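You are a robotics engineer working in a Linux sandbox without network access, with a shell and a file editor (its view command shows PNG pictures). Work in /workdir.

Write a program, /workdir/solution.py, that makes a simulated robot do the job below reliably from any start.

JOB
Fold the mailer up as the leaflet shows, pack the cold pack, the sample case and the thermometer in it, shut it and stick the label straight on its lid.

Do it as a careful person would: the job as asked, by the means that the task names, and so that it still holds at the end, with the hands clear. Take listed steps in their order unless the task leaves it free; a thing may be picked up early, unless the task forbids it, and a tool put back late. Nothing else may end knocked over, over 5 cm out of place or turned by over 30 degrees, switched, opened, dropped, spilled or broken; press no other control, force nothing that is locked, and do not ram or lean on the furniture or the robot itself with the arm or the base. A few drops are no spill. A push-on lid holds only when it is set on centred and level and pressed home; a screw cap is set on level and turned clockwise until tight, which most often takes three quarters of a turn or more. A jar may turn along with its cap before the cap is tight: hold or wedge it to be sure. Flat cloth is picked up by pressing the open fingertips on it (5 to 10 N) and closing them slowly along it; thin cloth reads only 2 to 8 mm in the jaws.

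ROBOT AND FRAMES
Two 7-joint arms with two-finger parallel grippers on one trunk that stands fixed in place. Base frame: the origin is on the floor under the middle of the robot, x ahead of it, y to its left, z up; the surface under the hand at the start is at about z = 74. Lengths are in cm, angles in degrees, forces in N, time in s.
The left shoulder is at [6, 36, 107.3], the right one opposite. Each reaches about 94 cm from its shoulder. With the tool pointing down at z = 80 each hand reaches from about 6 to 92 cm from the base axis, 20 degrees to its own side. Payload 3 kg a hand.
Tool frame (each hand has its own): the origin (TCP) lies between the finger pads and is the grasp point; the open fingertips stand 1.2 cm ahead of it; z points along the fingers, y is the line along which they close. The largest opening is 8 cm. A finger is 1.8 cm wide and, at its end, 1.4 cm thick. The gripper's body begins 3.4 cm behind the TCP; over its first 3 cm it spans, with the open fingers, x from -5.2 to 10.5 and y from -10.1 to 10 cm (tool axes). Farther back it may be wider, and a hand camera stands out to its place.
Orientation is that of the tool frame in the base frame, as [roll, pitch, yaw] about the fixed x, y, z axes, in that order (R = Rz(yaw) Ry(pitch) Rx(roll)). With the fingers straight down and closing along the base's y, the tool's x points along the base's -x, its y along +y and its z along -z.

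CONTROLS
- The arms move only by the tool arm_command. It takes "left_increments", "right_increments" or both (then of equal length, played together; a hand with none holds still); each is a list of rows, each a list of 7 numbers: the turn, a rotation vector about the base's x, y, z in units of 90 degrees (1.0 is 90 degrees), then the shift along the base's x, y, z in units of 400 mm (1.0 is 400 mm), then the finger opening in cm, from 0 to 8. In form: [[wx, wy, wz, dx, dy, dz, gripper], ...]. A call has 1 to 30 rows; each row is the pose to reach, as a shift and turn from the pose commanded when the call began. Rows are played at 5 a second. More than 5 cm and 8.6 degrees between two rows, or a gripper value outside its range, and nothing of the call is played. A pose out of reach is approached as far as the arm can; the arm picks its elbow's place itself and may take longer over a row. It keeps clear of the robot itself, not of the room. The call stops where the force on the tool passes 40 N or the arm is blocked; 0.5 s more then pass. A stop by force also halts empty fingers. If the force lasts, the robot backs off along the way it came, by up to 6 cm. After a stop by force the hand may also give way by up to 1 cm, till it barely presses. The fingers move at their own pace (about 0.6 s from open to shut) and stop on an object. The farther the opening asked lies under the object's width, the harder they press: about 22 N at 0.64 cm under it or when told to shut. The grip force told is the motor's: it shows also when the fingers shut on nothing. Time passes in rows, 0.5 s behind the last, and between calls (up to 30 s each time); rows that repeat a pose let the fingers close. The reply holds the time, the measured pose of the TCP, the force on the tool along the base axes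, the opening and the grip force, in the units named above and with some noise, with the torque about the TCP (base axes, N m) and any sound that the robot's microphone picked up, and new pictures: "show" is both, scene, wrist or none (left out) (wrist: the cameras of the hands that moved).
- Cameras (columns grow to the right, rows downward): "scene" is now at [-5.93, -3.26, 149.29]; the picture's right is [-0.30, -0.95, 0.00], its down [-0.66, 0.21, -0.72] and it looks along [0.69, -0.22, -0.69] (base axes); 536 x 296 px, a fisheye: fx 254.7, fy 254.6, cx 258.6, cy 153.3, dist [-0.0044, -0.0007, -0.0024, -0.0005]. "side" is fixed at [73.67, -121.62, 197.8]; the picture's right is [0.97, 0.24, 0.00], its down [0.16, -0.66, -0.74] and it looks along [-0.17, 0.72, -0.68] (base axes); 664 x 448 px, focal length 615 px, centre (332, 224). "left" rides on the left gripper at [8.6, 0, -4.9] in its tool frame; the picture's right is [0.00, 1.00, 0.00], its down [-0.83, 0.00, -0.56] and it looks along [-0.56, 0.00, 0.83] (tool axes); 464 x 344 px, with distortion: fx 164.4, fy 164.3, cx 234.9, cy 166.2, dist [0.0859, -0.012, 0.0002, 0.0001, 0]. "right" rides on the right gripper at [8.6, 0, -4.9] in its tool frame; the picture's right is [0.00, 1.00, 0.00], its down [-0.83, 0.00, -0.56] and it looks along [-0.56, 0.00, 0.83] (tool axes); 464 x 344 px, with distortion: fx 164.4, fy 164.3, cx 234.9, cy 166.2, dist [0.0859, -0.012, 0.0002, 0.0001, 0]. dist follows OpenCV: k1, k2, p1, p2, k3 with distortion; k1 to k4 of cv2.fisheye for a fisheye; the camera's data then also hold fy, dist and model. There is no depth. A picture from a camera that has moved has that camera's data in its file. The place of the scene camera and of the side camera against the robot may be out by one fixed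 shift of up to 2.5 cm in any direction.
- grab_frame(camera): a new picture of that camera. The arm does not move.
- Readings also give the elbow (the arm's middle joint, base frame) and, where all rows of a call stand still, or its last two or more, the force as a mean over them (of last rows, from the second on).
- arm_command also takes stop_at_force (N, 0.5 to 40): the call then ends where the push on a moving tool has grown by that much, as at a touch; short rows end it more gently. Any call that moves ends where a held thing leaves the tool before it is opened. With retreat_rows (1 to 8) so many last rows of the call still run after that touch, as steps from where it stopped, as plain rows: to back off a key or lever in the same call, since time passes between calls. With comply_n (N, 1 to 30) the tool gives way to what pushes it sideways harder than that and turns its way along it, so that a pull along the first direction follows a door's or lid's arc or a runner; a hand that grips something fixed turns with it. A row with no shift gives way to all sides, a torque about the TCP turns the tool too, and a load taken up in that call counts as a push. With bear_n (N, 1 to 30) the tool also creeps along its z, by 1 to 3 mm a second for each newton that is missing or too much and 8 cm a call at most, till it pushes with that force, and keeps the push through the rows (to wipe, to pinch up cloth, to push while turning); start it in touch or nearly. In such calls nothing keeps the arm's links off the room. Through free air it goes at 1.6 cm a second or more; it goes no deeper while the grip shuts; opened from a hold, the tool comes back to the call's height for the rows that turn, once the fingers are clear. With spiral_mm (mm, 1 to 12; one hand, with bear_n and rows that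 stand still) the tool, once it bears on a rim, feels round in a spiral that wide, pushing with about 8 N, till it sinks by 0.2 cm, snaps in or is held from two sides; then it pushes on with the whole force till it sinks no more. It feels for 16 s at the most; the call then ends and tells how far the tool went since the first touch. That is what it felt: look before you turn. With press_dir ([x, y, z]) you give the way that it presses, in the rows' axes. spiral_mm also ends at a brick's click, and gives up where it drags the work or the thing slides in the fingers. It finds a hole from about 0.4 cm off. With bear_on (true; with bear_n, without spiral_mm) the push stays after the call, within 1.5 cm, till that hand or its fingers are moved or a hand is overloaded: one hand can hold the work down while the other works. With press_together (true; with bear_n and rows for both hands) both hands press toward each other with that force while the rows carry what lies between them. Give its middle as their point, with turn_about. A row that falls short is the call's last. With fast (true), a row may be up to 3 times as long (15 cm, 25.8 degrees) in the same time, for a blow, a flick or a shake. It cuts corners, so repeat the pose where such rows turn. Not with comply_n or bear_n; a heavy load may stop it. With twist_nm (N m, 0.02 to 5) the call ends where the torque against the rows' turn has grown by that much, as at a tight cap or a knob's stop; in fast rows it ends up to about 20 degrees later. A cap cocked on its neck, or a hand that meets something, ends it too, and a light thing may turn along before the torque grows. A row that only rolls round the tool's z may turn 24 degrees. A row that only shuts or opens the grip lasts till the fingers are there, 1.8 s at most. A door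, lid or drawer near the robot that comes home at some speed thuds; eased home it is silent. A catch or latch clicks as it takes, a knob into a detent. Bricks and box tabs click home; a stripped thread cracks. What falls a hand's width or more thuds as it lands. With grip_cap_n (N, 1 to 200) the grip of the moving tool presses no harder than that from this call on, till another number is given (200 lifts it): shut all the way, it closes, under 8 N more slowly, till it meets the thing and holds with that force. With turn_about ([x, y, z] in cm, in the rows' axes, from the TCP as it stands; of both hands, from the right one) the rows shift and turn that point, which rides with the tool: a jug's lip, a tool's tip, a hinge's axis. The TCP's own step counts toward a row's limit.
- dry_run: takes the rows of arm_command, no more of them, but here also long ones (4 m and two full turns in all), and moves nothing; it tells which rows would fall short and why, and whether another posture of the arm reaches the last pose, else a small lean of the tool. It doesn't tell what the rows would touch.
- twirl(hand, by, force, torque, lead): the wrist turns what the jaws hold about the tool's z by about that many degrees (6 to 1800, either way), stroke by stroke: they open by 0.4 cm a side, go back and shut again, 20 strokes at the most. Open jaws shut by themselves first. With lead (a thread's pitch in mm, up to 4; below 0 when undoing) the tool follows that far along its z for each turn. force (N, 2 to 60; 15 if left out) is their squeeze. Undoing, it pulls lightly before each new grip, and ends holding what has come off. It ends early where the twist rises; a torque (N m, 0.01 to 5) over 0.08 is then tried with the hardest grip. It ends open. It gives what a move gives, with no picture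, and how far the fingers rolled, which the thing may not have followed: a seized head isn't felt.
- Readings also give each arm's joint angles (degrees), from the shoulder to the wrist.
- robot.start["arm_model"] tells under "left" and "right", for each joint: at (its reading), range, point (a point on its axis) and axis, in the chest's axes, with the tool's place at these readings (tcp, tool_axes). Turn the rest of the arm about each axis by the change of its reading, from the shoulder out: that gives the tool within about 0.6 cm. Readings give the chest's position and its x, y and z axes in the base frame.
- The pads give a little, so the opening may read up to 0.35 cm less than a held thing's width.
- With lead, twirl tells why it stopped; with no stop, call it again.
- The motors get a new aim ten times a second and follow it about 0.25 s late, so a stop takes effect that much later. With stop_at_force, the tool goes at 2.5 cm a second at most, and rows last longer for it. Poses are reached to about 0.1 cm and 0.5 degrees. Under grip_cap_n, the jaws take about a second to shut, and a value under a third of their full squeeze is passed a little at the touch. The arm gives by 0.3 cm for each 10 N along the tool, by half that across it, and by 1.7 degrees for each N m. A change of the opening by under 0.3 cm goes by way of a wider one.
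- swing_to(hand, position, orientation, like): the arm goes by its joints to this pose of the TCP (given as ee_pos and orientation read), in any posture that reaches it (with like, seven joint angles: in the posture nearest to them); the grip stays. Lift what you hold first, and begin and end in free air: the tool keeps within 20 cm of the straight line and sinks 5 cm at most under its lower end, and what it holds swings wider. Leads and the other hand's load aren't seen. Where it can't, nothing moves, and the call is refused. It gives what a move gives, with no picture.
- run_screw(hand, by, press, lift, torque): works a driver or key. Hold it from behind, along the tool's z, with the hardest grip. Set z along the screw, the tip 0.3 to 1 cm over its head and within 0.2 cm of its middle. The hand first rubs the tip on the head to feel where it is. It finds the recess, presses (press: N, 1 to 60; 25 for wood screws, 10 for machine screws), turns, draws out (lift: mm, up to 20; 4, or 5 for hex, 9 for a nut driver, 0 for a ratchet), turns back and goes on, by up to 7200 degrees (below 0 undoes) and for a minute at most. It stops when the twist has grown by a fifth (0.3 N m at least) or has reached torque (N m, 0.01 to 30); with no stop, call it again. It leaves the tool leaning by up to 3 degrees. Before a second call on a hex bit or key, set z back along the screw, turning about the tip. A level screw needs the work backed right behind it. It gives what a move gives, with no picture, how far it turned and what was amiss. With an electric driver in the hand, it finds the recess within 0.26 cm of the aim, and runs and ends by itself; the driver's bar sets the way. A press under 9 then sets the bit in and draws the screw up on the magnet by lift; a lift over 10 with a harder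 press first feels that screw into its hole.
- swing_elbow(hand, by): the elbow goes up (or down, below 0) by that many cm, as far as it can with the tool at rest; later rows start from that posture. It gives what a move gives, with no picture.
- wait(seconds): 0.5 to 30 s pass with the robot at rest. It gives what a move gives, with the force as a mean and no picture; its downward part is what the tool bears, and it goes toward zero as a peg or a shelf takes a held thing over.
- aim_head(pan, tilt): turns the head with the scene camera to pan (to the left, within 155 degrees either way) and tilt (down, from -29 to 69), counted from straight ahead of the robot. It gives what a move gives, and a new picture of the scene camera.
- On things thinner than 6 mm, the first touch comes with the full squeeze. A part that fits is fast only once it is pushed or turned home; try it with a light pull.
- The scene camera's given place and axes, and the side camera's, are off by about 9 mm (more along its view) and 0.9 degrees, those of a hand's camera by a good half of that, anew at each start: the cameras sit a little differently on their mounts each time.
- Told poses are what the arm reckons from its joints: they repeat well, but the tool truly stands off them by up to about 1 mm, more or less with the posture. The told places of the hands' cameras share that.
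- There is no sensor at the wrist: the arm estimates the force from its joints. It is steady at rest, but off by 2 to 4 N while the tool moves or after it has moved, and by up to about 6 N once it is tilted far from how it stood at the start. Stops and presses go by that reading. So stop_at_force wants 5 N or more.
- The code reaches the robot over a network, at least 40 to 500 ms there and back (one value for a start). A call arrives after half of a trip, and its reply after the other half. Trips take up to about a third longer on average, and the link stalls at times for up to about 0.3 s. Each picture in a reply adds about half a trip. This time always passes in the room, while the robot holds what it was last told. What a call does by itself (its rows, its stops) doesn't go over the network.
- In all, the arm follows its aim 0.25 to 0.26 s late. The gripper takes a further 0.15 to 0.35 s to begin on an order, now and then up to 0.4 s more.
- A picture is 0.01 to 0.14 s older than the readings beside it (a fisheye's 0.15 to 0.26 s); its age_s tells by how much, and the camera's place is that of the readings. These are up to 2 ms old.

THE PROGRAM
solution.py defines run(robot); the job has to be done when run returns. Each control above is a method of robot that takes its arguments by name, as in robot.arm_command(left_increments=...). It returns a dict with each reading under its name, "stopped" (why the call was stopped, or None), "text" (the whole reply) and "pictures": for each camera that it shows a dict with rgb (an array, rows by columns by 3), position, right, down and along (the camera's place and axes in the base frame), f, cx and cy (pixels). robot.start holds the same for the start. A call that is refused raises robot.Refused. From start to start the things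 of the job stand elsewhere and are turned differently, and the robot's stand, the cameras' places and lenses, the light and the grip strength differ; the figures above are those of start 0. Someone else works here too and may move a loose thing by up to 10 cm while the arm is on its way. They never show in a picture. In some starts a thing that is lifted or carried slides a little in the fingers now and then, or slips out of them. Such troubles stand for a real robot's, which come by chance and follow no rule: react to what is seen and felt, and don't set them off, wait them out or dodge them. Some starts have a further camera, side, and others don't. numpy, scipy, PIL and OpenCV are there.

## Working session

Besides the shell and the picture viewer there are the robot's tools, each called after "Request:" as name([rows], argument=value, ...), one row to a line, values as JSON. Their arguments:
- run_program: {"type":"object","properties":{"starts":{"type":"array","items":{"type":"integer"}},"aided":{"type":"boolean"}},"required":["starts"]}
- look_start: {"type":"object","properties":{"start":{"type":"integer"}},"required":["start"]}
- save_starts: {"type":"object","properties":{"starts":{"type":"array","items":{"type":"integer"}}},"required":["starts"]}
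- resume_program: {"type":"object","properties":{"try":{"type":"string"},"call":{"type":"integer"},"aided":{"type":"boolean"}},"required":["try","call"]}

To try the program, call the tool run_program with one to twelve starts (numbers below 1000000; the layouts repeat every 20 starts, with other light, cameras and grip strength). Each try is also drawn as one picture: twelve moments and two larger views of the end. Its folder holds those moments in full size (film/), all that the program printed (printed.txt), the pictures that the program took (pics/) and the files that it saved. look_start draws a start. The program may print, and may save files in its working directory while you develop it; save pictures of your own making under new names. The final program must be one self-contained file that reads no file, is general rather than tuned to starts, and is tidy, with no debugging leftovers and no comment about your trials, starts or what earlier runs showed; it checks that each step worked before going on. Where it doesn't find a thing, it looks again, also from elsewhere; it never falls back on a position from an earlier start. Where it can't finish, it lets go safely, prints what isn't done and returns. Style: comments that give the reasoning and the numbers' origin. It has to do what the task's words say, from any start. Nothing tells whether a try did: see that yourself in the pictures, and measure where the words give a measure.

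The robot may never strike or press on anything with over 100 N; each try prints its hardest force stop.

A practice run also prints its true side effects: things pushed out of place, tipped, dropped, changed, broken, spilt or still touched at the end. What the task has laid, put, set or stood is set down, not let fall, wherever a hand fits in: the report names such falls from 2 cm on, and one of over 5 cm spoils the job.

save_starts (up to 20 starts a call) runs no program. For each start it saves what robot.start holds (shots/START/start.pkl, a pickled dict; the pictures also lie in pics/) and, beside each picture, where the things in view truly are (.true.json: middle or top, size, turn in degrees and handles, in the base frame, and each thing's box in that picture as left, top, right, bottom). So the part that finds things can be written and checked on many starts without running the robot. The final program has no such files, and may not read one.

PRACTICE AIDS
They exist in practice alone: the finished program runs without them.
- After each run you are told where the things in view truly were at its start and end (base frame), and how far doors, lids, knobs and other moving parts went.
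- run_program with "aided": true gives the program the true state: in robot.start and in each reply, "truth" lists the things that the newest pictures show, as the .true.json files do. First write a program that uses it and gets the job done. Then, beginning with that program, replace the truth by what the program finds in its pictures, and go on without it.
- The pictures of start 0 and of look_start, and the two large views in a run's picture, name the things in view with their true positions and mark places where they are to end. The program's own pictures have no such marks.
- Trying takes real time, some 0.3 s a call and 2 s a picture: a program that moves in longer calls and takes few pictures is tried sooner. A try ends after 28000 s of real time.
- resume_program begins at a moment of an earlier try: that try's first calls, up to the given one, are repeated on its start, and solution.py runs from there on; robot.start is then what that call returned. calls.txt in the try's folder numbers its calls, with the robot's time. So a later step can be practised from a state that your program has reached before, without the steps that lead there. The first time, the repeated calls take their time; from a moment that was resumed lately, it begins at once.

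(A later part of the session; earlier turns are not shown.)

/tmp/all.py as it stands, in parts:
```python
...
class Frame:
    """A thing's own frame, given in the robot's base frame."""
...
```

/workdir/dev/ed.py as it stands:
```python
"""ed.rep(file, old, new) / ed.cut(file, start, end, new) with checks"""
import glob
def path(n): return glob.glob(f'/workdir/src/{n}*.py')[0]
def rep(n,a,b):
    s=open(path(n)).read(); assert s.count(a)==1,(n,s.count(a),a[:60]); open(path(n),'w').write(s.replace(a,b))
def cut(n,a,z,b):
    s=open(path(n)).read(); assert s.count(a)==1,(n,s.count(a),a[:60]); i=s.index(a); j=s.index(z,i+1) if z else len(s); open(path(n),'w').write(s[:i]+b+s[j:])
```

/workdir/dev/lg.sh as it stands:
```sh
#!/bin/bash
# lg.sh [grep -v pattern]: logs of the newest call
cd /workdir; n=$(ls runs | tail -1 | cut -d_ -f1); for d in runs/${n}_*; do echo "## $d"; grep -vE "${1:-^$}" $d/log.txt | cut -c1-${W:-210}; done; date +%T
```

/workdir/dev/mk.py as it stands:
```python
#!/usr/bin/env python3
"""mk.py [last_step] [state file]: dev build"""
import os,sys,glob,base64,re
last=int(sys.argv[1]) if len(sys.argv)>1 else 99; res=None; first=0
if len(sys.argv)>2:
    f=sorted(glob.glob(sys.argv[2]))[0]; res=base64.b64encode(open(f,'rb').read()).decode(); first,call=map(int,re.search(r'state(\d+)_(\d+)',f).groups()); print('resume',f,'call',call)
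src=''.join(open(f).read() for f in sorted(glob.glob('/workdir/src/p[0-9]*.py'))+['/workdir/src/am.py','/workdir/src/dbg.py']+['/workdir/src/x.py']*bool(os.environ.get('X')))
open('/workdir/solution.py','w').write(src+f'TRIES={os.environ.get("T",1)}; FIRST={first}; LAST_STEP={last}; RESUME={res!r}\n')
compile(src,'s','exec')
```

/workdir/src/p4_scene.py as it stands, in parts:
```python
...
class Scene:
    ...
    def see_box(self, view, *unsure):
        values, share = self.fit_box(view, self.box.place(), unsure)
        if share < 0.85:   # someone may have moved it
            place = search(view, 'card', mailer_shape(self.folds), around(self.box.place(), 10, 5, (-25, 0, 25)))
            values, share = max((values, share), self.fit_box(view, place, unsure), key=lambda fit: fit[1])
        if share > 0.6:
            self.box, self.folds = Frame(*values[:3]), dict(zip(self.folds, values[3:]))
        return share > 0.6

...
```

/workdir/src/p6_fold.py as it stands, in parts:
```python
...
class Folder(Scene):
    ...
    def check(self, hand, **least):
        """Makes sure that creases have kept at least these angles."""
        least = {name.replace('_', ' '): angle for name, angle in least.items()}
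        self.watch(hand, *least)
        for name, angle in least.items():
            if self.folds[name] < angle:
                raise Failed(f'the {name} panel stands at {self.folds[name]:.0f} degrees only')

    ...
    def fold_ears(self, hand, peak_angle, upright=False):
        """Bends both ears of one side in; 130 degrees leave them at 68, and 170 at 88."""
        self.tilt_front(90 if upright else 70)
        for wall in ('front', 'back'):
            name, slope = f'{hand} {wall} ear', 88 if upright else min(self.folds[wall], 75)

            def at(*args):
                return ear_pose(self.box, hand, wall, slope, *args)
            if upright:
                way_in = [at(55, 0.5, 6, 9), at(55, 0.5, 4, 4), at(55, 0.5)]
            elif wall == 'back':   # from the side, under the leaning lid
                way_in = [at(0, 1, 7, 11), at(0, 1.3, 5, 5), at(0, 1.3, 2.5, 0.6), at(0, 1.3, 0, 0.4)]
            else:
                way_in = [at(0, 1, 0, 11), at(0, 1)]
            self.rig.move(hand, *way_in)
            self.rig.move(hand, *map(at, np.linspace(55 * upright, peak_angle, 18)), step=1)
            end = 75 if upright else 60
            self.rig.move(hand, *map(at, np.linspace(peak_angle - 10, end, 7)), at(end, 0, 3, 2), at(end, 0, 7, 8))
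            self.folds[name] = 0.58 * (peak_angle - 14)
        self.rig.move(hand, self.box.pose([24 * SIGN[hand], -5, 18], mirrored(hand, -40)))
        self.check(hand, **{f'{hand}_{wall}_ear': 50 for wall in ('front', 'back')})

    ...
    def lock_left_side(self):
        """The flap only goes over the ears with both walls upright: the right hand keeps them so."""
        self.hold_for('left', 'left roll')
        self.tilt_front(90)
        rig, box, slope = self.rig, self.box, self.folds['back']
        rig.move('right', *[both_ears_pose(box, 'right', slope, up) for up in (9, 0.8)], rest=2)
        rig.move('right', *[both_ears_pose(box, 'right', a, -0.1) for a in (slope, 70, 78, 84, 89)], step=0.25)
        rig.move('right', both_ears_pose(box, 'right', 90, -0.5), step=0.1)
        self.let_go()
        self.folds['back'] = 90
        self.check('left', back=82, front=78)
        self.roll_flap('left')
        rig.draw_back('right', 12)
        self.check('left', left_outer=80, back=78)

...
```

View /workdir/pics/m.png

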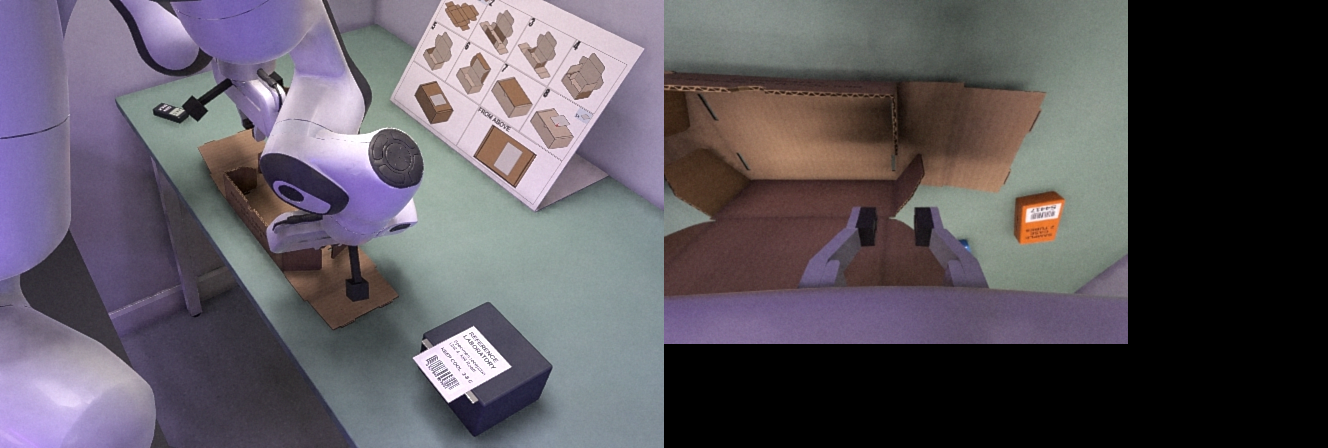

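```bash
cd /workdir/dev; cat > e.py <<'EOF'
from ed import *
rep('p6',"{f'{hand}_{wall}_ear': 50 for wall in ('front', 'back')}","{f'{hand}_{wall}_ear': self.folds[name] - 12 for wall in ('front', 'back')}")
rep('p6',"self.check('left', back=82, front=78)","self.check('left', back=80, front=78, left_outer=28)")
rep('p4',"""        if share > 0.6:
            self.box, self.folds = Frame(*values[:3]), dict(zip(self.folds, values[3:]))
        return share > 0.6""","""        if share > 0.8:
            self.box, self.folds = Frame(*values[:3]), dict(zip(self.folds, values[3:]))
        return share > 0.8""")
rep('p4',"if share < 0.85:","if share < 0.9:")
EOF
python3 e.py; cd ..; T=2 dev/mk.py 99
```

```text
(no output)
```

Request:
run_program(starts=[29,24,22,25], aided=true)

```text
start 29: the program ran to its end; ended at 621 s after 293 calls; force stops 1, the hardest at 40 N; side effects: send box front is still touched; send box right inner is still touched; picture: runs/059_start29/film.png
truly, at the start (base frame, cm): mailer middle [51.7, -2.6, 74.1], turned -85.0 degrees; cold pack middle [73.6, 22.5, 74.9], turned -68.0 degrees; mailer inside top [52.1, -2.6, 74.3], turned -85.0 degrees; sample case middle [61.6, 32.2, 75.0], turned -71.0 degrees; thermometer middle [43.3, 40.1, 74.8], turned -149.0 degrees; label middle [49.9, -40.9, 81.5], turned -92.0 degrees; mailer right back ear middle [62.2, -14.6, 74.1], turned to 0.0 degrees (shut 90.0, open 0.0); mailer right lid wing middle [71.7, -12.5, 74.1], turned to 0.0 degrees (shut 90.0, open 0.0); mailer back wall middle [61.2, -1.8, 74.1], turned to -0.0 degrees (shut 90.0, open 0.0); mailer right outer wall middle [52.9, -16.1, 74.1], turned to 0.0 degrees (shut 90.0, open 0.0); mailer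 lid middle [70.6, -1.0, 74.1], turned to 0.0 degrees (shut 90.0, open 0.0); mailer right wall top middle [53.2, -19.6, 74.1], turned to 0.0 degrees (shut 90.0, open 0.0); mailer right inner wall middle [53.5, -23.0, 74.1], turned to 0.0 degrees (shut 90.0, open 0.0); mailer left inner wall middle [49.9, 17.7, 74.1], turned to 0.0 degrees (shut 90.0, open 0.0); mailer tuck flap middle [79.6, -0.2, 74.1], turned to -0.0 degrees (shut 90.0, open 0.0); mailer left wall top middle [50.2, 14.3, 74.1], turned to 0.0 degrees (shut 90.0, open 0.0)
truly, at the end (base frame, cm): mailer middle [48.2, 3.6, 74.2], turned -89.0 degrees; mailer inside top [48.6, 3.6, 74.3], turned -89.0 degrees; sample case middle [61.6, 32.2, 75.0], turned -71.0 degrees; thermometer middle [43.3, 40.1, 74.8], turned -149.0 degrees; label middle [49.9, -40.9, 81.5], turned -92.0 degrees; mailer right inner wall middle [48.4, -7.2, 80.2], turned to 19.6 degrees (shut 90.0, open 0.0); mailer right wall top middle [48.4, -10.4, 79.2], turned to 94.6 degrees (shut 90.0, open 0.0); mailer right outer wall middle [48.4, -8.8, 76.6], turned to 50.9 degrees (shut 90.0, open 0.0); mailer right front ear middle [44.8, -6.6, 77.2], turned to 86.7 degrees (shut 90.0, open 0.0); mailer right back ear middle [52.0, -6.4, 77.3], turned to 89.3 degrees (shut 90.0, open 0.0); mailer left inner wall middle [48.0, 13.2, 77.5], turned to 98.4 degrees (shut 90.0, open 0.0); mailer front wall middle [41.8, 3.5, 77.3], turned to 89.5 degrees (shut 90.0, open 0.0); mailer left wall top middle [48.0, 13.6, 80.5], turned to 80.9 degrees (shut 90.0, open 0.0); mailer left outer wall middle [48.0, 13.9, 77.3], turned to 89.6 degrees (shut 90.0, open 0.0); mailer right lid wing middle [55.4, -7.9, 86.8], turned to 0.2 degrees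 (shut 90.0, open 0.0); mailer left back ear middle [51.7, 13.6, 77.3], turned to 89.5 degrees (shut 90.0, open 0.0)
truly, parts that move: mailer right back ear turns from 90 (shut) to 0 (open) degrees: 0 at the start, 0 to 165.4 on the way, 89.3 at the end; mailer right lid wing turns from 90 (shut) to 0 (open) degrees: 0 at the start, 0 to 0.3 on the way, 0.2 at the end; mailer back wall turns from 90 (shut) to 0 (open) degrees: -0 at the start, -0 to 135.9 on the way, 86.9 at the end; mailer right outer wall turns from 90 (shut) to 0 (open) degrees: 0 at the start, -0.8 to 90.4 on the way, 50.9 at the end; mailer lid turns from 90 (shut) to 0 (open) degrees: 0 at the start, 0 to 0.7 on the way, 0.2 at the end; mailer right wall top turns from 90 (shut) to 0 (open) degrees: 0 at the start, 0 to 99.5 on the way, 94.6 at the end; mailer right inner wall turns from 90 (shut) to 0 (open) degrees: 0 at the start, 0 to 109.8 on the way, 19.6 at the end; mailer left inner wall turns from 90 (shut) to 0 (open) degrees: 0 at the start, 0 to 112 on the way, 98.4 at the end

start 24: the program crashed; ended at 197 s after 115 calls; force stops 0; side effects: none; picture: runs/059_start24/film.png
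truly, at the start (base frame, cm): mailer middle [38.1, -4.2, 74.1], turned -112.0 degrees; cold pack middle [60.7, 26.3, 74.9], turned -154.0 degrees; mailer inside top [38.5, -4.4, 74.3], turned -112.0 degrees; sample case middle [42.6, 44.2, 75.0], turned 91.0 degrees; thermometer middle [42.0, 27.4, 74.8], turned 145.0 degrees; label middle [57.4, -38.0, 81.5], turned -80.0 degrees; mailer tuck flap middle [64.0, -14.9, 74.1], turned to -0.0 degrees (shut 90.0, open 0.0); mailer right lid wing middle [51.4, -22.2, 74.1], turned to 0.0 degrees (shut 90.0, open 0.0); mailer lid middle [55.6, -11.4, 74.1], turned to -0.0 degrees (shut 90.0, open 0.0); label feeder middle [60.9, -37.4, 77.7], turned -80.0 degrees; mailer left inner wall middle [45.9, 14.7, 74.1], turned to 0.0 degrees (shut 90.0, open 0.0); mailer back wall middle [47.0, -7.9, 74.1], turned to -0.0 degrees (shut 90.0, open 0.0); mailer right back ear middle [42.0, -19.7, 74.1], turned to 0.0 degrees (shut 90.0, open 0.0); mailer left lid wing middle [60.1, -0.8, 74.1], turned to 0.0 degrees (shut 90.0, open 0.0); mailer left wall top middle [44.6, 11.5, 74.1], turned to 0.0 degrees (shut 90.0, open 0.0); mailer left outer wall middle [43.2, 8.3, 74.1], turned to 0.0 degrees (shut 90.0, open 0.0)
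truly, at the end (base frame, cm): mailer middle [38.2, -4.5, 74.2], turned -110.0 degrees; cold pack middle [60.7, 26.3, 74.9], turned -154.0 degrees; mailer inside top [38.6, -4.6, 74.3], turned -110.0 degrees; sample case middle [42.6, 44.2, 75.0], turned 91.0 degrees; thermometer middle [38.9, 32.9, 74.8], turned 144.0 degrees; label middle [57.4, -38.0, 81.5], turned -80.0 degrees; mailer right front ear middle [26.3, -13.8, 76.7], turned to 0.0 degrees (shut 90.0, open 0.0); mailer front wall middle [30.7, -1.7, 76.8], turned to 58.6 degrees (shut 90.0, open 0.0); mailer right outer wall middle [33.6, -17.1, 74.2], turned to 0.2 degrees (shut 90.0, open 0.0); mailer right wall top middle [32.4, -20.4, 74.2], turned to -0.0 degrees (shut 90.0, open 0.0); mailer right inner wall middle [31.2, -23.6, 74.2], turned to -0.0 degrees (shut 90.0, open 0.0); mailer left front ear middle [35.1, 10.4, 76.7], turned to 0.0 degrees (shut 90.0, open 0.0); mailer right back ear middle [42.6, -19.8, 74.2], turned to 0.5 degrees (shut 90.0, open 0.0); mailer back wall middle [47.2, -7.7, 74.1], turned to -0.0 degrees (shut 90.0, open 0.0); mailer left inner wall middle [45.2, 14.7, 74.2], turned to -0.0 degrees (shut 90.0, open 0.0); mailer left wall top middle [44.0, 11.5, 74.2], turned to -0.0 degrees (shut 90.0, open 0.0)
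truly, parts that move: mailer tuck flap turns from 90 (shut) to 0 (open) degrees: -0 at the start, -0 to -0 on the way, -0 at the end; mailer right lid wing turns from 90 (shut) to 0 (open) degrees: 0 at the start, 0 to 0 on the way, 0 at the end; mailer lid turns from 90 (shut) to 0 (open) degrees: -0 at the start, -0 to -0 on the way, -0 at the end; mailer left inner wall turns from 90 (shut) to 0 (open) degrees: 0 at the start, 0 to 0 on the way, -0 at the end; mailer back wall turns from 90 (shut) to 0 (open) degrees: -0 at the start, -0 to 0.9 on the way, -0 at the end; mailer right back ear turns from 90 (shut) to 0 (open) degrees: 0 at the start, 0 to 0.5 on the way, 0.5 at the end; mailer left lid wing turns from 90 (shut) to 0 (open) degrees: 0 at the start, 0 to 0 on the way, 0 at the end; mailer left wall top turns from 90 (shut) to 0 (open) degrees: 0 at the start, 0 to 0 on the way, -0 at the end
Traceback (most recent call last):
  File "solution.py", line 1488, in run
    step(*args)
    ~~~~^^^^^^^
  File "solution.py", line 1591, in f
    try: step(*a)
         ~~~~^^^^
  File "solution.py", line 1115, in fold_back_wall
    self.hold_for('right', 'back wall')
    ~~~~~~~~~~~~~^^^^^^^^^^^^^^^^^^^^^^
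  File "solution.py", line 1030, in hold_for
    self.carry(self.way(self.box.place(), step))
    ~~~~~~~~~~^^^^^^^^^^^^^^^^^^^^^^^^^^^^^^^^^^
  File "solution.py", line 1022, in carry
    self.rig.home(OTHER[self.holder])
    ~~~~~~~~~~~~~^^^^^^^^^^^^^^^^^^^^
  File "solution.py", line 568, in home
    self.move(hand, self.aim[hand]._replace(tip=pose.tip))
    ~~~~~~~~~^^^^^^^^^^^^^^^^^^^^^^^^^^^^^^^^^^^^^^^^^^^^^
  File "solution.py", line 513, in move
    self.together({hand: list(poses)}, **pace)
    ~~~~~~~~~~~~~^^^^^^^^^^^^^^^^^^^^^^^^^^^^^
  File "solution.py", line 497, in together
    raise Failed('the arm stopped: ' + stopped)
<run_path>.Failed: the arm stopped: stopped in row 4 (left hand): the arm was blocked (forearm on something outside); the commanded pose is now the measured one

During handling of the above exception, another exception occurred:

Traceback (most recent call last):
  File "solution.py", line 1491, in run
    if _ < TRIES - 1: job.back_off()
                      ~~~~~~~~~~~~^^
  File "solution.py", line 1480, in back_off
    rig.home(hand)
    ~~~~~~~~^^^^^^
  File "solution.py", line 568, in home
    self.move(hand, self.aim[hand]._replace(tip=pose.tip))
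    ~~~~~~~~~^^^^^^^^^^^^^^^^^^^^^^^^^^^^^^^^^^^^^^^^^^^^^
  File "solution.py", line 513, in move
    self.together({hand: list(poses)}, **pace)
    ~~~~~~~~~~~~~^^^^^^^^^^^^^^^^^^^^^^^^^^^^^
  File "solution.py", line 497, in together
    raise Failed('the arm stopped: ' + stopped)
<run_path>.Failed: the arm stopped: stopped in row 3 (left hand): the arm was blocked (forearm on something outside); the commanded pose is now the measured one

start 22: the program ran to its end; ended at 457 s after 245 calls; force stops 0; side effects: none; picture: runs/059_start22/film.png
truly, at the start (base frame, cm): mailer middle [52.9, -2.3, 74.1], turned -90.0 degrees; cold pack middle [56.8, 33.9, 74.9], turned 95.0 degrees; mailer inside top [53.3, -2.3, 74.3], turned -90.0 degrees; sample case middle [69.3, 25.7, 75.0], turned -29.0 degrees; thermometer middle [67.8, 41.1, 74.8], turned 145.0 degrees; label middle [60.2, -29.9, 81.5], turned -124.0 degrees; mailer right wall top middle [52.8, -19.3, 74.1], turned to 0.0 degrees (shut 90.0, open 0.0); mailer right outer wall middle [52.8, -15.8, 74.1], turned to 0.0 degrees (shut 90.0, open 0.0); mailer right inner wall middle [52.7, -22.8, 74.1], turned to 0.0 degrees (shut 90.0, open 0.0); mailer right front ear middle [43.4, -15.1, 74.1], turned to -0.0 degrees (shut 90.0, open 0.0); mailer right back ear middle [62.2, -15.3, 74.1], turned to 0.0 degrees (shut 90.0, open 0.0); label feeder middle [63.1, -31.9, 77.7], turned -124.0 degrees; mailer front wall middle [43.4, -2.3, 74.1], turned to 0.0 degrees (shut 90.0, open 0.0); mailer back wall middle [62.4, -2.4, 74.1], turned to -0.0 degrees (shut 90.0, open 0.0); mailer right lid wing middle [71.9, -14.0, 74.1], turned to 0.0 degrees (shut 90.0, open 0.0); mailer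 left inner wall middle [53.0, 18.1, 74.1], turned to 0.0 degrees (shut 90.0, open 0.0)
truly, at the end (base frame, cm): mailer middle [41.9, -0.7, 74.1], turned -101.0 degrees; cold pack middle [57.3, 39.9, 74.9], turned 95.0 degrees; mailer inside top [42.3, -0.8, 74.3], turned -101.0 degrees; sample case middle [71.0, 30.9, 75.0], turned -29.0 degrees; thermometer middle [67.8, 41.1, 74.8], turned 145.0 degrees; label middle [60.2, -29.9, 81.5], turned -124.0 degrees; mailer left inner wall middle [44.2, 10.7, 81.2], turned to 63.1 degrees (shut 90.0, open 0.0); mailer left front ear middle [38.7, 10.3, 78.2], turned to 85.6 degrees (shut 90.0, open 0.0); mailer front wall middle [34.2, 0.8, 76.9], turned to 61.5 degrees (shut 90.0, open 0.0); mailer left wall top middle [44.7, 13.4, 79.4], turned to 38.0 degrees (shut 90.0, open 0.0); mailer left outer wall middle [44.3, 11.4, 76.6], turned to 50.3 degrees (shut 90.0, open 0.0); mailer left back ear middle [49.3, 8.3, 78.2], turned to 83.4 degrees (shut 90.0, open 0.0); mailer lid middle [54.4, -3.2, 85.0], turned to -0.5 degrees (shut 90.0, open 0.0); mailer back wall middle [49.8, -2.3, 76.9], turned to 59.7 degrees (shut 90.0, open 0.0); mailer left lid wing middle [56.8, 8.1, 85.1], turned to 0.2 degrees (shut 90.0, open 0.0); mailer right front ear middle [33.9, -11.1, 77.9], turned to 51.3 degrees (shut 90.0, open 0.0)
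truly, parts that move: mailer right wall top turns from 90 (shut) to 0 (open) degrees: 0 at the start, -2.3 to 3.2 on the way, 0.9 at the end; mailer right outer wall turns from 90 (shut) to 0 (open) degrees: 0 at the start, -5.4 to 4.3 on the way, 0.4 at the end; mailer right inner wall turns from 90 (shut) to 0 (open) degrees: 0 at the start, -1.9 to 3.1 on the way, 1 at the end; mailer right front ear turns from 90 (shut) to 0 (open) degrees: -0 at the start, -0 to 130.2 on the way, 51.3 at the end; mailer right back ear turns from 90 (shut) to 0 (open) degrees: 0 at the start, 0 to 137.2 on the way, 65.2 at the end; mailer front wall turns from 90 (shut) to 0 (open) degrees: 0 at the start, -20.1 to 121.7 on the way, 61.5 at the end; mailer back wall turns from 90 (shut) to 0 (open) degrees: -0 at the start, -0 to 136.6 on the way, 59.7 at the end; mailer right lid wing turns from 90 (shut) to 0 (open) degrees: 0 at the start, -1.4 to 0.6 on the way, 0 at the end

start 25: the program ran to its end; ended at 147 s after 100 calls; force stops 0; side effects: none; picture: runs/059_start25/film.png
truly, at the start (base frame, cm): mailer middle [37.0, -1.4, 74.1], turned -85.0 degrees; cold pack middle [48.1, 35.5, 74.9], turned -144.0 degrees; mailer inside top [37.4, -1.4, 74.3], turned -85.0 degrees; sample case middle [34.5, 32.2, 75.0], turned -101.0 degrees; thermometer middle [57.7, 28.6, 74.8], turned -161.0 degrees; label middle [60.8, -24.7, 81.5], turned -81.0 degrees; label feeder middle [64.3, -24.2, 77.7], turned -81.0 degrees; mailer right lid wing middle [56.9, -11.4, 74.1], turned to 0.0 degrees (shut 90.0, open 0.0); mailer left inner wall middle [35.3, 18.9, 74.1], turned to 0.0 degrees (shut 90.0, open 0.0); mailer right back ear middle [47.4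, -13.5, 74.1], turned to 0.0 degrees (shut 90.0, open 0.0); mailer lid middle [55.8, 0.1, 74.1], turned to -0.0 degrees (shut 90.0, open 0.0); mailer tuck flap middle [64.8, 0.9, 74.1], turned to -0.0 degrees (shut 90.0, open 0.0); mailer left wall top middle [35.6, 15.5, 74.1], turned to 0.0 degrees (shut 90.0, open 0.0); mailer back wall middle [46.5, -0.6, 74.1], turned to -0.0 degrees (shut 90.0, open 0.0); mailer leaflet middle [84.6, 0.0, 87.3], turned -90.0 degrees; mailer left back ear middle [45.3, 12.2, 74.1], turned to 0.0 degrees (shut 90.0, open 0.0)
truly, at the end (base frame, cm): mailer middle [37.0, -1.4, 74.1], turned -85.0 degrees; cold pack middle [62.3, 39.5, 74.9], turned -143.0 degrees; mailer inside top [37.4, -1.4, 74.3], turned -85.0 degrees; sample case middle [33.4, 36.8, 75.0], turned -100.0 degrees; thermometer middle [71.1, 30.4, 74.8], turned -161.0 degrees; label middle [60.8, -24.7, 81.5], turned -81.0 degrees; mailer right front ear middle [28.6, -15.0, 74.1], turned to -0.0 degrees (shut 90.0, open 0.0); mailer front wall middle [27.5, -2.2, 74.1], turned to 0.0 degrees (shut 90.0, open 0.0); mailer right outer wall middle [38.1, -14.9, 74.1], turned to 0.0 degrees (shut 90.0, open 0.0); mailer right wall top middle [38.3, -18.3, 74.1], turned to 0.0 degrees (shut 90.0, open 0.0); mailer right inner wall middle [38.6, -21.8, 74.1], turned to 0.0 degrees (shut 90.0, open 0.0); mailer left inner wall middle [35.3, 18.9, 74.1], turned to 0.0 degrees (shut 90.0, open 0.0); mailer left wall top middle [35.6, 15.5, 74.1], turned to 0.0 degrees (shut 90.0, open 0.0); mailer left outer wall middle [35.9, 12.0, 74.1], turned to 0.0 degrees (shut 90.0, open 0.0); mailer left front ear middle [26.5, 10.6, 74.1], turned to -0.0 degrees (shut 90.0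, open 0.0); mailer right back ear middle [47.4, -13.5, 74.1], turned to 0.0 degrees (shut 90.0, open 0.0)
truly, parts that move: mailer right lid wing turns from 90 (shut) to 0 (open) degrees: 0 at the start, 0 to 0 on the way, 0 at the end; mailer left inner wall turns from 90 (shut) to 0 (open) degrees: 0 at the start, 0 to 0 on the way, 0 at the end; mailer right back ear turns from 90 (shut) to 0 (open) degrees: 0 at the start, 0 to 0 on the way, 0 at the end; mailer lid turns from 90 (shut) to 0 (open) degrees: -0 at the start, -0 to -0 on the way, -0 at the end; mailer tuck flap turns from 90 (shut) to 0 (open) degrees: -0 at the start, -0 to -0 on the way, -0 at the end; mailer left wall top turns from 90 (shut) to 0 (open) degrees: 0 at the start, 0 to 0 on the way, 0 at the end; mailer back wall turns from 90 (shut) to 0 (open) degrees: -0 at the start, -0 to -0 on the way, -0 at the end; mailer left back ear turns from 90 (shut) to 0 (open) degrees: 0 at the start, 0 to 0 on the way, 0 at the end
```

```bash
cd /workdir; W=190 dev/lg.sh '^  k|^  table'
```

```text
## runs/059_start22
== 0 find the things call 0 t=0
== 1 make room for the blank call 34 t=57
== 2 fold the front wall call 64 t=110
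== 3 fold the back wall call 102 t=177
== 4 fold the left ears call 139 t=252
== 5 raise the left flap call 152 t=282
== 6 bend the right ears call 163 t=304
== 7 lock the left side call 186 t=356
   TEXT 204 lock_left_side:1223 roll_flap:1179 stopped in row 17 (left hand): the held thing left the tool; the commanded pose is now the measured one
FAIL Failed('the mailer is not clearly in sight') lock_left_side:1225 check:953 watch:944
  truth BW=60 FW=80 LBE=89 LFE=89 LIW=63 LOW=88 LWT=38 RBE=65 RFE=51 [41.9, -0.7, 74.1] -101.0
== 7 lock the left side call 234 t=446
FAIL Failed('the mailer is not clearly in sight') lock_left_side:1214 hold_for:1029 take_front:984 approach:960 watch:944
  truth BW=60 FW=62 LBE=83 LFE=86 LIW=63 LOW=50 LWT=38 RBE=65 RFE=51 [41.9, -0.7, 74.1] -101.0
## runs/059_start24
== 0 find the things call 0 t=0
== 1 make room for the blank call 34 t=57
== 2 fold the front wall call 50 t=85
== 3 fold the back wall call 90 t=159
   TEXT 99 hold_for:1029 take_front:997 stopped in row 3 (right hand): the held thing left the tool; the commanded pose is now the measured one
   TEXT 107 hold_for:1030 carry:1022 the left forearm leant on something, up to 22 N | stopped in row 4 (left hand): the arm was blocked (forearm on something outside); the commanded pose is
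FAIL Failed('the arm stopped: stopped in row 4 (left hand): the arm was blocked (forearm on something outside); the commanded pose is now the measured one') fold_back_wall:1115 hold_for:1030
  truth FW=68 [38.2, -4.4, 74.2] -110.0
   TEXT 112 back_off:1472 let_go:1007 the left forearm leant on something, up to 21 N
   TEXT 113 back_off:1472 let_go:1008 the left forearm leant on something, up to 30 N
   TEXT 114 back_off:1472 let_go:1009 the left forearm leant on something, up to 39 N | hardest press of base, trunk or arm so far: 38 N
   TEXT 115 back_off:1480 the left forearm leant on something, up to 49 N | hardest press of base, trunk or arm so far: 48 N | stopped in row 3 (left hand): the arm was blocked (forearm on s
## runs/059_start25
== 0 find the things call 0 t=0
== 1 make room for the blank call 38 t=58
== 2 fold the front wall call 82 t=126
   TEXT 84 approach:960 watch:940 the left forearm leant on something, up to 33 N | stopped in row 9 (left hand): the arm was blocked (forearm on something outside); the commanded pose is no
FAIL Failed('the arm stopped: stopped in row 9 (left hand): the arm was blocked (forearm on something outside); the commanded pose is now the measured one') lift_front_wall:1057 approach:960
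  truth [37.0, -1.4, 74.1] -85.0
   TEXT 89 back_off:1480 the left forearm leant on something, up to 14 N
== 2 fold the front wall call 94 t=142
   TEXT 96 approach:960 watch:940 the left forearm leant on something, up to 33 N | stopped in row 9 (left hand): the arm was blocked (forearm on something outside); the commanded pose is no
FAIL Failed('the arm stopped: stopped in row 9 (left hand): the arm was blocked (forearm on something outside); the commanded pose is now the measured one') lift_front_wall:1057 approach:960
  truth [37.0, -1.4, 74.1] -85.0
## runs/059_start29
== 0 find the things call 0 t=0
== 1 make room for the blank call 34 t=65
== 2 fold the front wall call 36 t=69
== 3 fold the back wall call 86 t=165
== 4 fold the left ears call 121 t=244
== 5 raise the left flap call 133 t=274
== 6 bend the right ears call 145 t=300
== 7 lock the left side call 169 t=356
   TEXT 193 lock_left_side:1223 roll_flap:1191 heard: click, click
== 8 fold the right ears call 199 t=425
== 9 raise the right flap call 224 t=478
== 10 lock the right side call 236 t=505
   TEXT 242 lock_right_side:1237 roll_flap:1182 stopped in row 3 (right hand): the held thing left the tool; the commanded pose is now the measured one
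FAIL Failed('the right outer panel stands at 52 degrees only') lock_right_side:1240 check:956
  truth BW=87 FW=89 LBE=90 LFE=90 LIW=98 LOW=90 LWT=81 RBE=86 RFE=89 RIW=62 ROW=89 RWT=55 [48.2, -3.0, 74.1] -90.0
== 10 lock the right side call 271 t=579
   TEXT 289 lock_right_side:1237 roll_flap:1179 stopped in row 4 (right hand): the force on the tool passed its limit at 40 N (the readings are from after the stop); the commanded pose is no
FAIL Failed('the arm stopped: stopped in row 4 (right hand): the force on the tool passed its limit at 40 N (the readings are from after the stop); the commanded pose is now the measured one
  truth BW=87 FW=90 LBE=90 LFE=90 LIW=98 LOW=90 LWT=81 RBE=89 RFE=87 RIW=20 ROW=51 RWT=95 [48.2, 3.6, 74.2] -89.0
17:41:42
```

```bash
cd /workdir; wc -l src/*.py; cat src/p3_rig.py
```

```text
    1 src/am.py
   92 src/dbg.py
  106 src/p0_geo.py
   80 src/p1_model.py
  190 src/p2_vision.py
  208 src/p3_rig.py
  215 src/p4_scene.py
  119 src/p5_poses.py
  322 src/p6_fold.py
  227 src/p7_pack.py
   47 src/p8_run.py
    4 src/x.py
   35 src/x1.py
 1646 total

# ---------------------------------------------------------------------------------------- arms

class Rig:
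    """Moves the hands to absolute poses; the robot itself only takes steps from its last aim."""

    def __init__(self, robot):
        self.robot = robot
        self.reading = robot.start
        self.model = robot.start['arm_model']
        self.mount = {hand: np.zeros(6) for hand in HANDS}   # each camera's error, once measured
        self.cast = {hand: np.zeros(3) for hand in HANDS}    # the table top's tints in each camera
        self.aim = {hand: self.pose(hand) for hand in HANDS}

    def pose(self, hand):
        R = Rotation.from_euler('xyz', self.reading[hand + '_orientation'], degrees=True).as_matrix()
        return Pose(self.reading[hand + '_ee_pos'] + TIP * R[:, 2], R, self.opening(hand))

    def opening(self, hand):
        return self.reading[hand + '_opening']

    def force(self, hand):
        return np.array(self.reading[hand + '_contact_force'])

    def joints(self, hand):
        return np.array(self.reading[hand + '_joint angles'])

    def forward(self, hand, joints):
        """The fingertips' place, the tool axes and a point on each joint, by the arm's model."""
        model = self.model[hand]
        R, shift, points = np.eye(3), np.array(self.reading['chest position']), []
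        for point, axis, angle in zip(np.array(model['point']), model['axis'], joints - model['at']):
            points.append(R @ point + shift)
            R = R @ rot(axis, angle)
            shift = points[-1] - R @ point
        R, tcp = R @ np.transpose(model['tool_axes']), R @ model['tcp'] + shift
        return tcp + TIP * R[:, 2], R, np.array(points)

    def shape(self):
        """Blocks round both hands and forearms, which hide things from the cameras."""
        blocks = []
        for hand in HANDS:
            pose, joints = self.pose(hand), self.forward(hand, self.joints(hand))[2]
            blocks += [pose.tip + block @ pose.R.T for block in hand_shape(pose.grip)]
            line = [pose.tip - 18 * pose.R[:, 2], *joints[:2:-1]]
            ball = 7.5 * np.r_[np.eye(3), -np.eye(3)]
            blocks += [np.r_[a + ball, b + ball] for a, b in zip(line, line[1:])]
        return blocks

    def solve(self, hand, pose, seed):
        """Joint angles for a pose, near the seed with the elbow up, and how far they miss it."""
        low, high = np.transpose(self.model[hand]['range'])
        seed = np.clip(seed, low + 1, high - 1)

        def miss(joints):
            tip, R, _ = self.forward(hand, joints)
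            return np.r_[tip - pose.tip, 0.2 * turn_between(R, pose.R),
                         0.0003 * (joints - seed), 0.003 * joints[2]]
        found = least_squares(miss, seed, bounds=(low, high), max_nfev=60)
        return found.x, np.linalg.norm(found.fun[:6])

    def posture(self, hand, pose):
        """The easiest joint angles for a pose, and their strain: over 100 is hardly reachable."""
        low, high = np.transpose(self.model[hand]['range'])
        found = []
        for wrist in (-160, -45, 70):
            joints, miss = self.solve(hand, pose, [20, 10, 0, 115, 0, 55, wrist])
            cramp = np.maximum(0, 20 - np.minimum(joints - low, high - joints)).sum()
            found.append((joints, 200 * miss + 3 * cramp + abs(joints[2]) + 0.1 * abs(joints[4])))
        return min(found, key=lambda option: option[1])

    def sync(self, hand):
        self.aim[hand] = self.pose(hand)._replace(grip=self.aim[hand].grip)

    def rows(self, ways, step, turn):
        """Cuts the hands' ways into rows of at most `step` cm and `turn` degrees, kept in time."""
        count = max(map(len, ways.values()))
        ways = {h: [self.aim[h]] + way + way[-1:] * (count - len(way)) for h, way in ways.items()}
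        rows = []
        for i in range(count):
            legs = {h: (way[i], way[i + 1], turn_between(way[i].R, way[i + 1].R))
                    for h, way in ways.items()}
            parts = int(np.ceil(max(max(np.linalg.norm(b.tip - a.tip) / step,
                                        np.linalg.norm(w) / turn, 1) for a, b, w in legs.values())))
            for k in np.arange(1, parts + 1) / parts:
                rows.append({h: Pose(a.tip + k * (b.tip - a.tip),
                                     Rotation.from_rotvec(k * w, degrees=True).as_matrix() @ a.R, b.grip)
                             for h, (a, b, w) in legs.items()})
        return rows

    def play(self, rows, **options):
        """One call of the robot. Returns why it stopped, if it did."""
        for hand in rows[0]:
            start = self.aim[hand]
            options[hand + '_increments'] = [
                [*turn_between(start.R, p.R) / 90,
                 *(p.tip - start.tip - TIP * (p.R - start.R)[:, 2]) / 40, float(np.clip(p.grip, 0, 8))]
                for p in (row[hand] for row in rows)]
        self.reading = self.robot.arm_command(**options)
        self.aim.update(rows[-1])
        if self.reading['stopped']:
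            for hand in HANDS:   # a stop makes both arms aim where they stand
                self.sync(hand)
        return self.reading['stopped']

    def together(self, ways, step=4.0, turn=8.0, rest=0, carrying=False):
        """Moves hands through lists of poses, then lets them rest for some rows."""
        rows = self.rows(ways, step, turn)
        rows += rows[-1:] * rest
        aims, restarts = dict(self.aim), 0
        while rows:
            call = rows[:30]
            stopped = self.play(call)
            if stopped and 'left the tool' in stopped and not carrying and restarts < 6:
                # Card that turns between the fingers reads as a lost load: go on from there,
                # and give the other hand back the push that the stop took from it.
                restarts += 1
                rows = [{**aims, **row} for row in rows[np.argmin([self.distance(row) for row in call]):]]
                continue
            if stopped:
                raise Failed('the arm stopped: ' + stopped)
            if 'out of reach' in self.reading['text']:
                short = self.distance(call[-1])
                for hand in ways:
                    if f'{hand} hand out of reach' in self.reading['text']:
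                        self.sync(hand)
                if short > 1:
                    raise Failed('a pose is out of reach')
            rows = rows[30:]

    def distance(self, row):
        """How far the hands are from a row; 5 degrees count as 1 cm."""
        return max(np.linalg.norm(p.tip - self.pose(h).tip)
                   + np.linalg.norm(turn_between(p.R, self.pose(h).R)) / 5 for h, p in row.items())

    def move(self, hand, *poses, **pace):
        self.together({hand: list(poses)}, **pace)

    def shift(self, hand, by, **pace):
        self.move(hand, self.aim[hand]._replace(tip=self.aim[hand].tip + by), **pace)

    def rise(self, hand, height):
        self.shift(hand, Z * max(0, TABLE_Z + height - self.aim[hand].tip[2]))

    def draw_back(self, hand, by):
        self.shift(hand, -by * self.aim[hand].R[:, 2])

    def grip(self, hand, opening):
        self.move(hand, self.aim[hand]._replace(grip=opening), rest=3)
        return self.opening(hand)

    def touch(self, hand, depth, force=5):
        """Lowers the hand till it feels a force; returns the fingertips' height, or None."""
        down = self.aim[hand]._replace(tip=self.aim[hand].tip - depth * Z)
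        rows = self.rows({hand: [down]}, 0.08, 8)   # a stop comes 0.25 s late: 1 mm at this pace
        for i in range(0, len(rows), 30):
            if self.play(rows[i:i + 30], stop_at_force=force):
                return self.pose(hand).tip[2] - TABLE_Z
        return None

    def trim(self, hand, pose):
        """Moves to a pose and takes out the millimetre by which the arm may miss it."""
        self.move(hand, pose, step=0.15)
        for _ in range(2):
            error = pose.tip - self.pose(hand).tip
            if abs(error[2]) > 0.025 or np.linalg.norm(error) > 0.07:
                self.shift(hand, error, step=0.15)

    def press(self, hand, pose, force):
        """Sets the fingers down on card that lies about 0.4 cm under a pose, and pushes on it."""
        self.move(hand, pose._replace(tip=pose.tip + 6 * Z), pose)
        free = self.force(hand)
        if self.touch(hand, 1.5) is None:
            raise Failed('the fingers met nothing')
        for share in (0.5, 0.9, 1):   # arm and card give 0.45 cm for 10 N; any side push is let out
            self.shift(hand, 0.045 * (self.force(hand) - free - share * force * Z), step=0.15)

    def swing(self, hand, pose):
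        """Goes through free air by the joints, which also puts the elbow back up."""
        joints = self.posture(hand, pose)[0]
        self.reading = self.robot.swing_to(
            hand=hand, position=(pose.tip - TIP * pose.R[:, 2]).tolist(), like=joints.tolist(),
            orientation=Rotation.from_matrix(pose.R).as_euler('xyz', degrees=True).tolist())
        self.aim[hand] = pose._replace(grip=self.aim[hand].grip)
        if self.reading['stopped']:
            self.sync(hand)
            raise Failed('the arm stopped: ' + self.reading['stopped'])

    def home(self, hand):
        """Parks a hand on its own side, above the raised lid's height, with its elbow up."""
        pose = BASE.pose([45, -31 * SIGN[hand], 27], axes(180), self.aim[hand].grip)
        self.move(hand, self.aim[hand]._replace(tip=pose.tip))
        self.swing(hand, pose)

    def look(self, hand):
        self.reading = {**self.reading, **self.robot.grab_frame(camera=hand)}
        return View(self.reading['pictures'][hand], hand, self)

    def look_at(self, hand, target, azimuth, pitch, distance):
        """Takes a picture of a point. The camera looks straight down at a pitch of 34 degrees."""
        R = axes(azimuth, azimuth + 180, pitch)
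        camera = target - distance * R @ CAMERA_ALONG
        pose = Pose(camera - R @ (CAMERA_AT - TIP * Z), R, 8)   # open fingers hide least
        if np.linalg.norm(turn_between(self.aim[hand].R, R)) > 75 or abs(self.joints(hand)[2]) > 15:
            self.swing(hand, pose)
        self.move(hand, pose, rest=3 if self.opening(hand) < 7.5 else 1)
        return self.look(hand)
```

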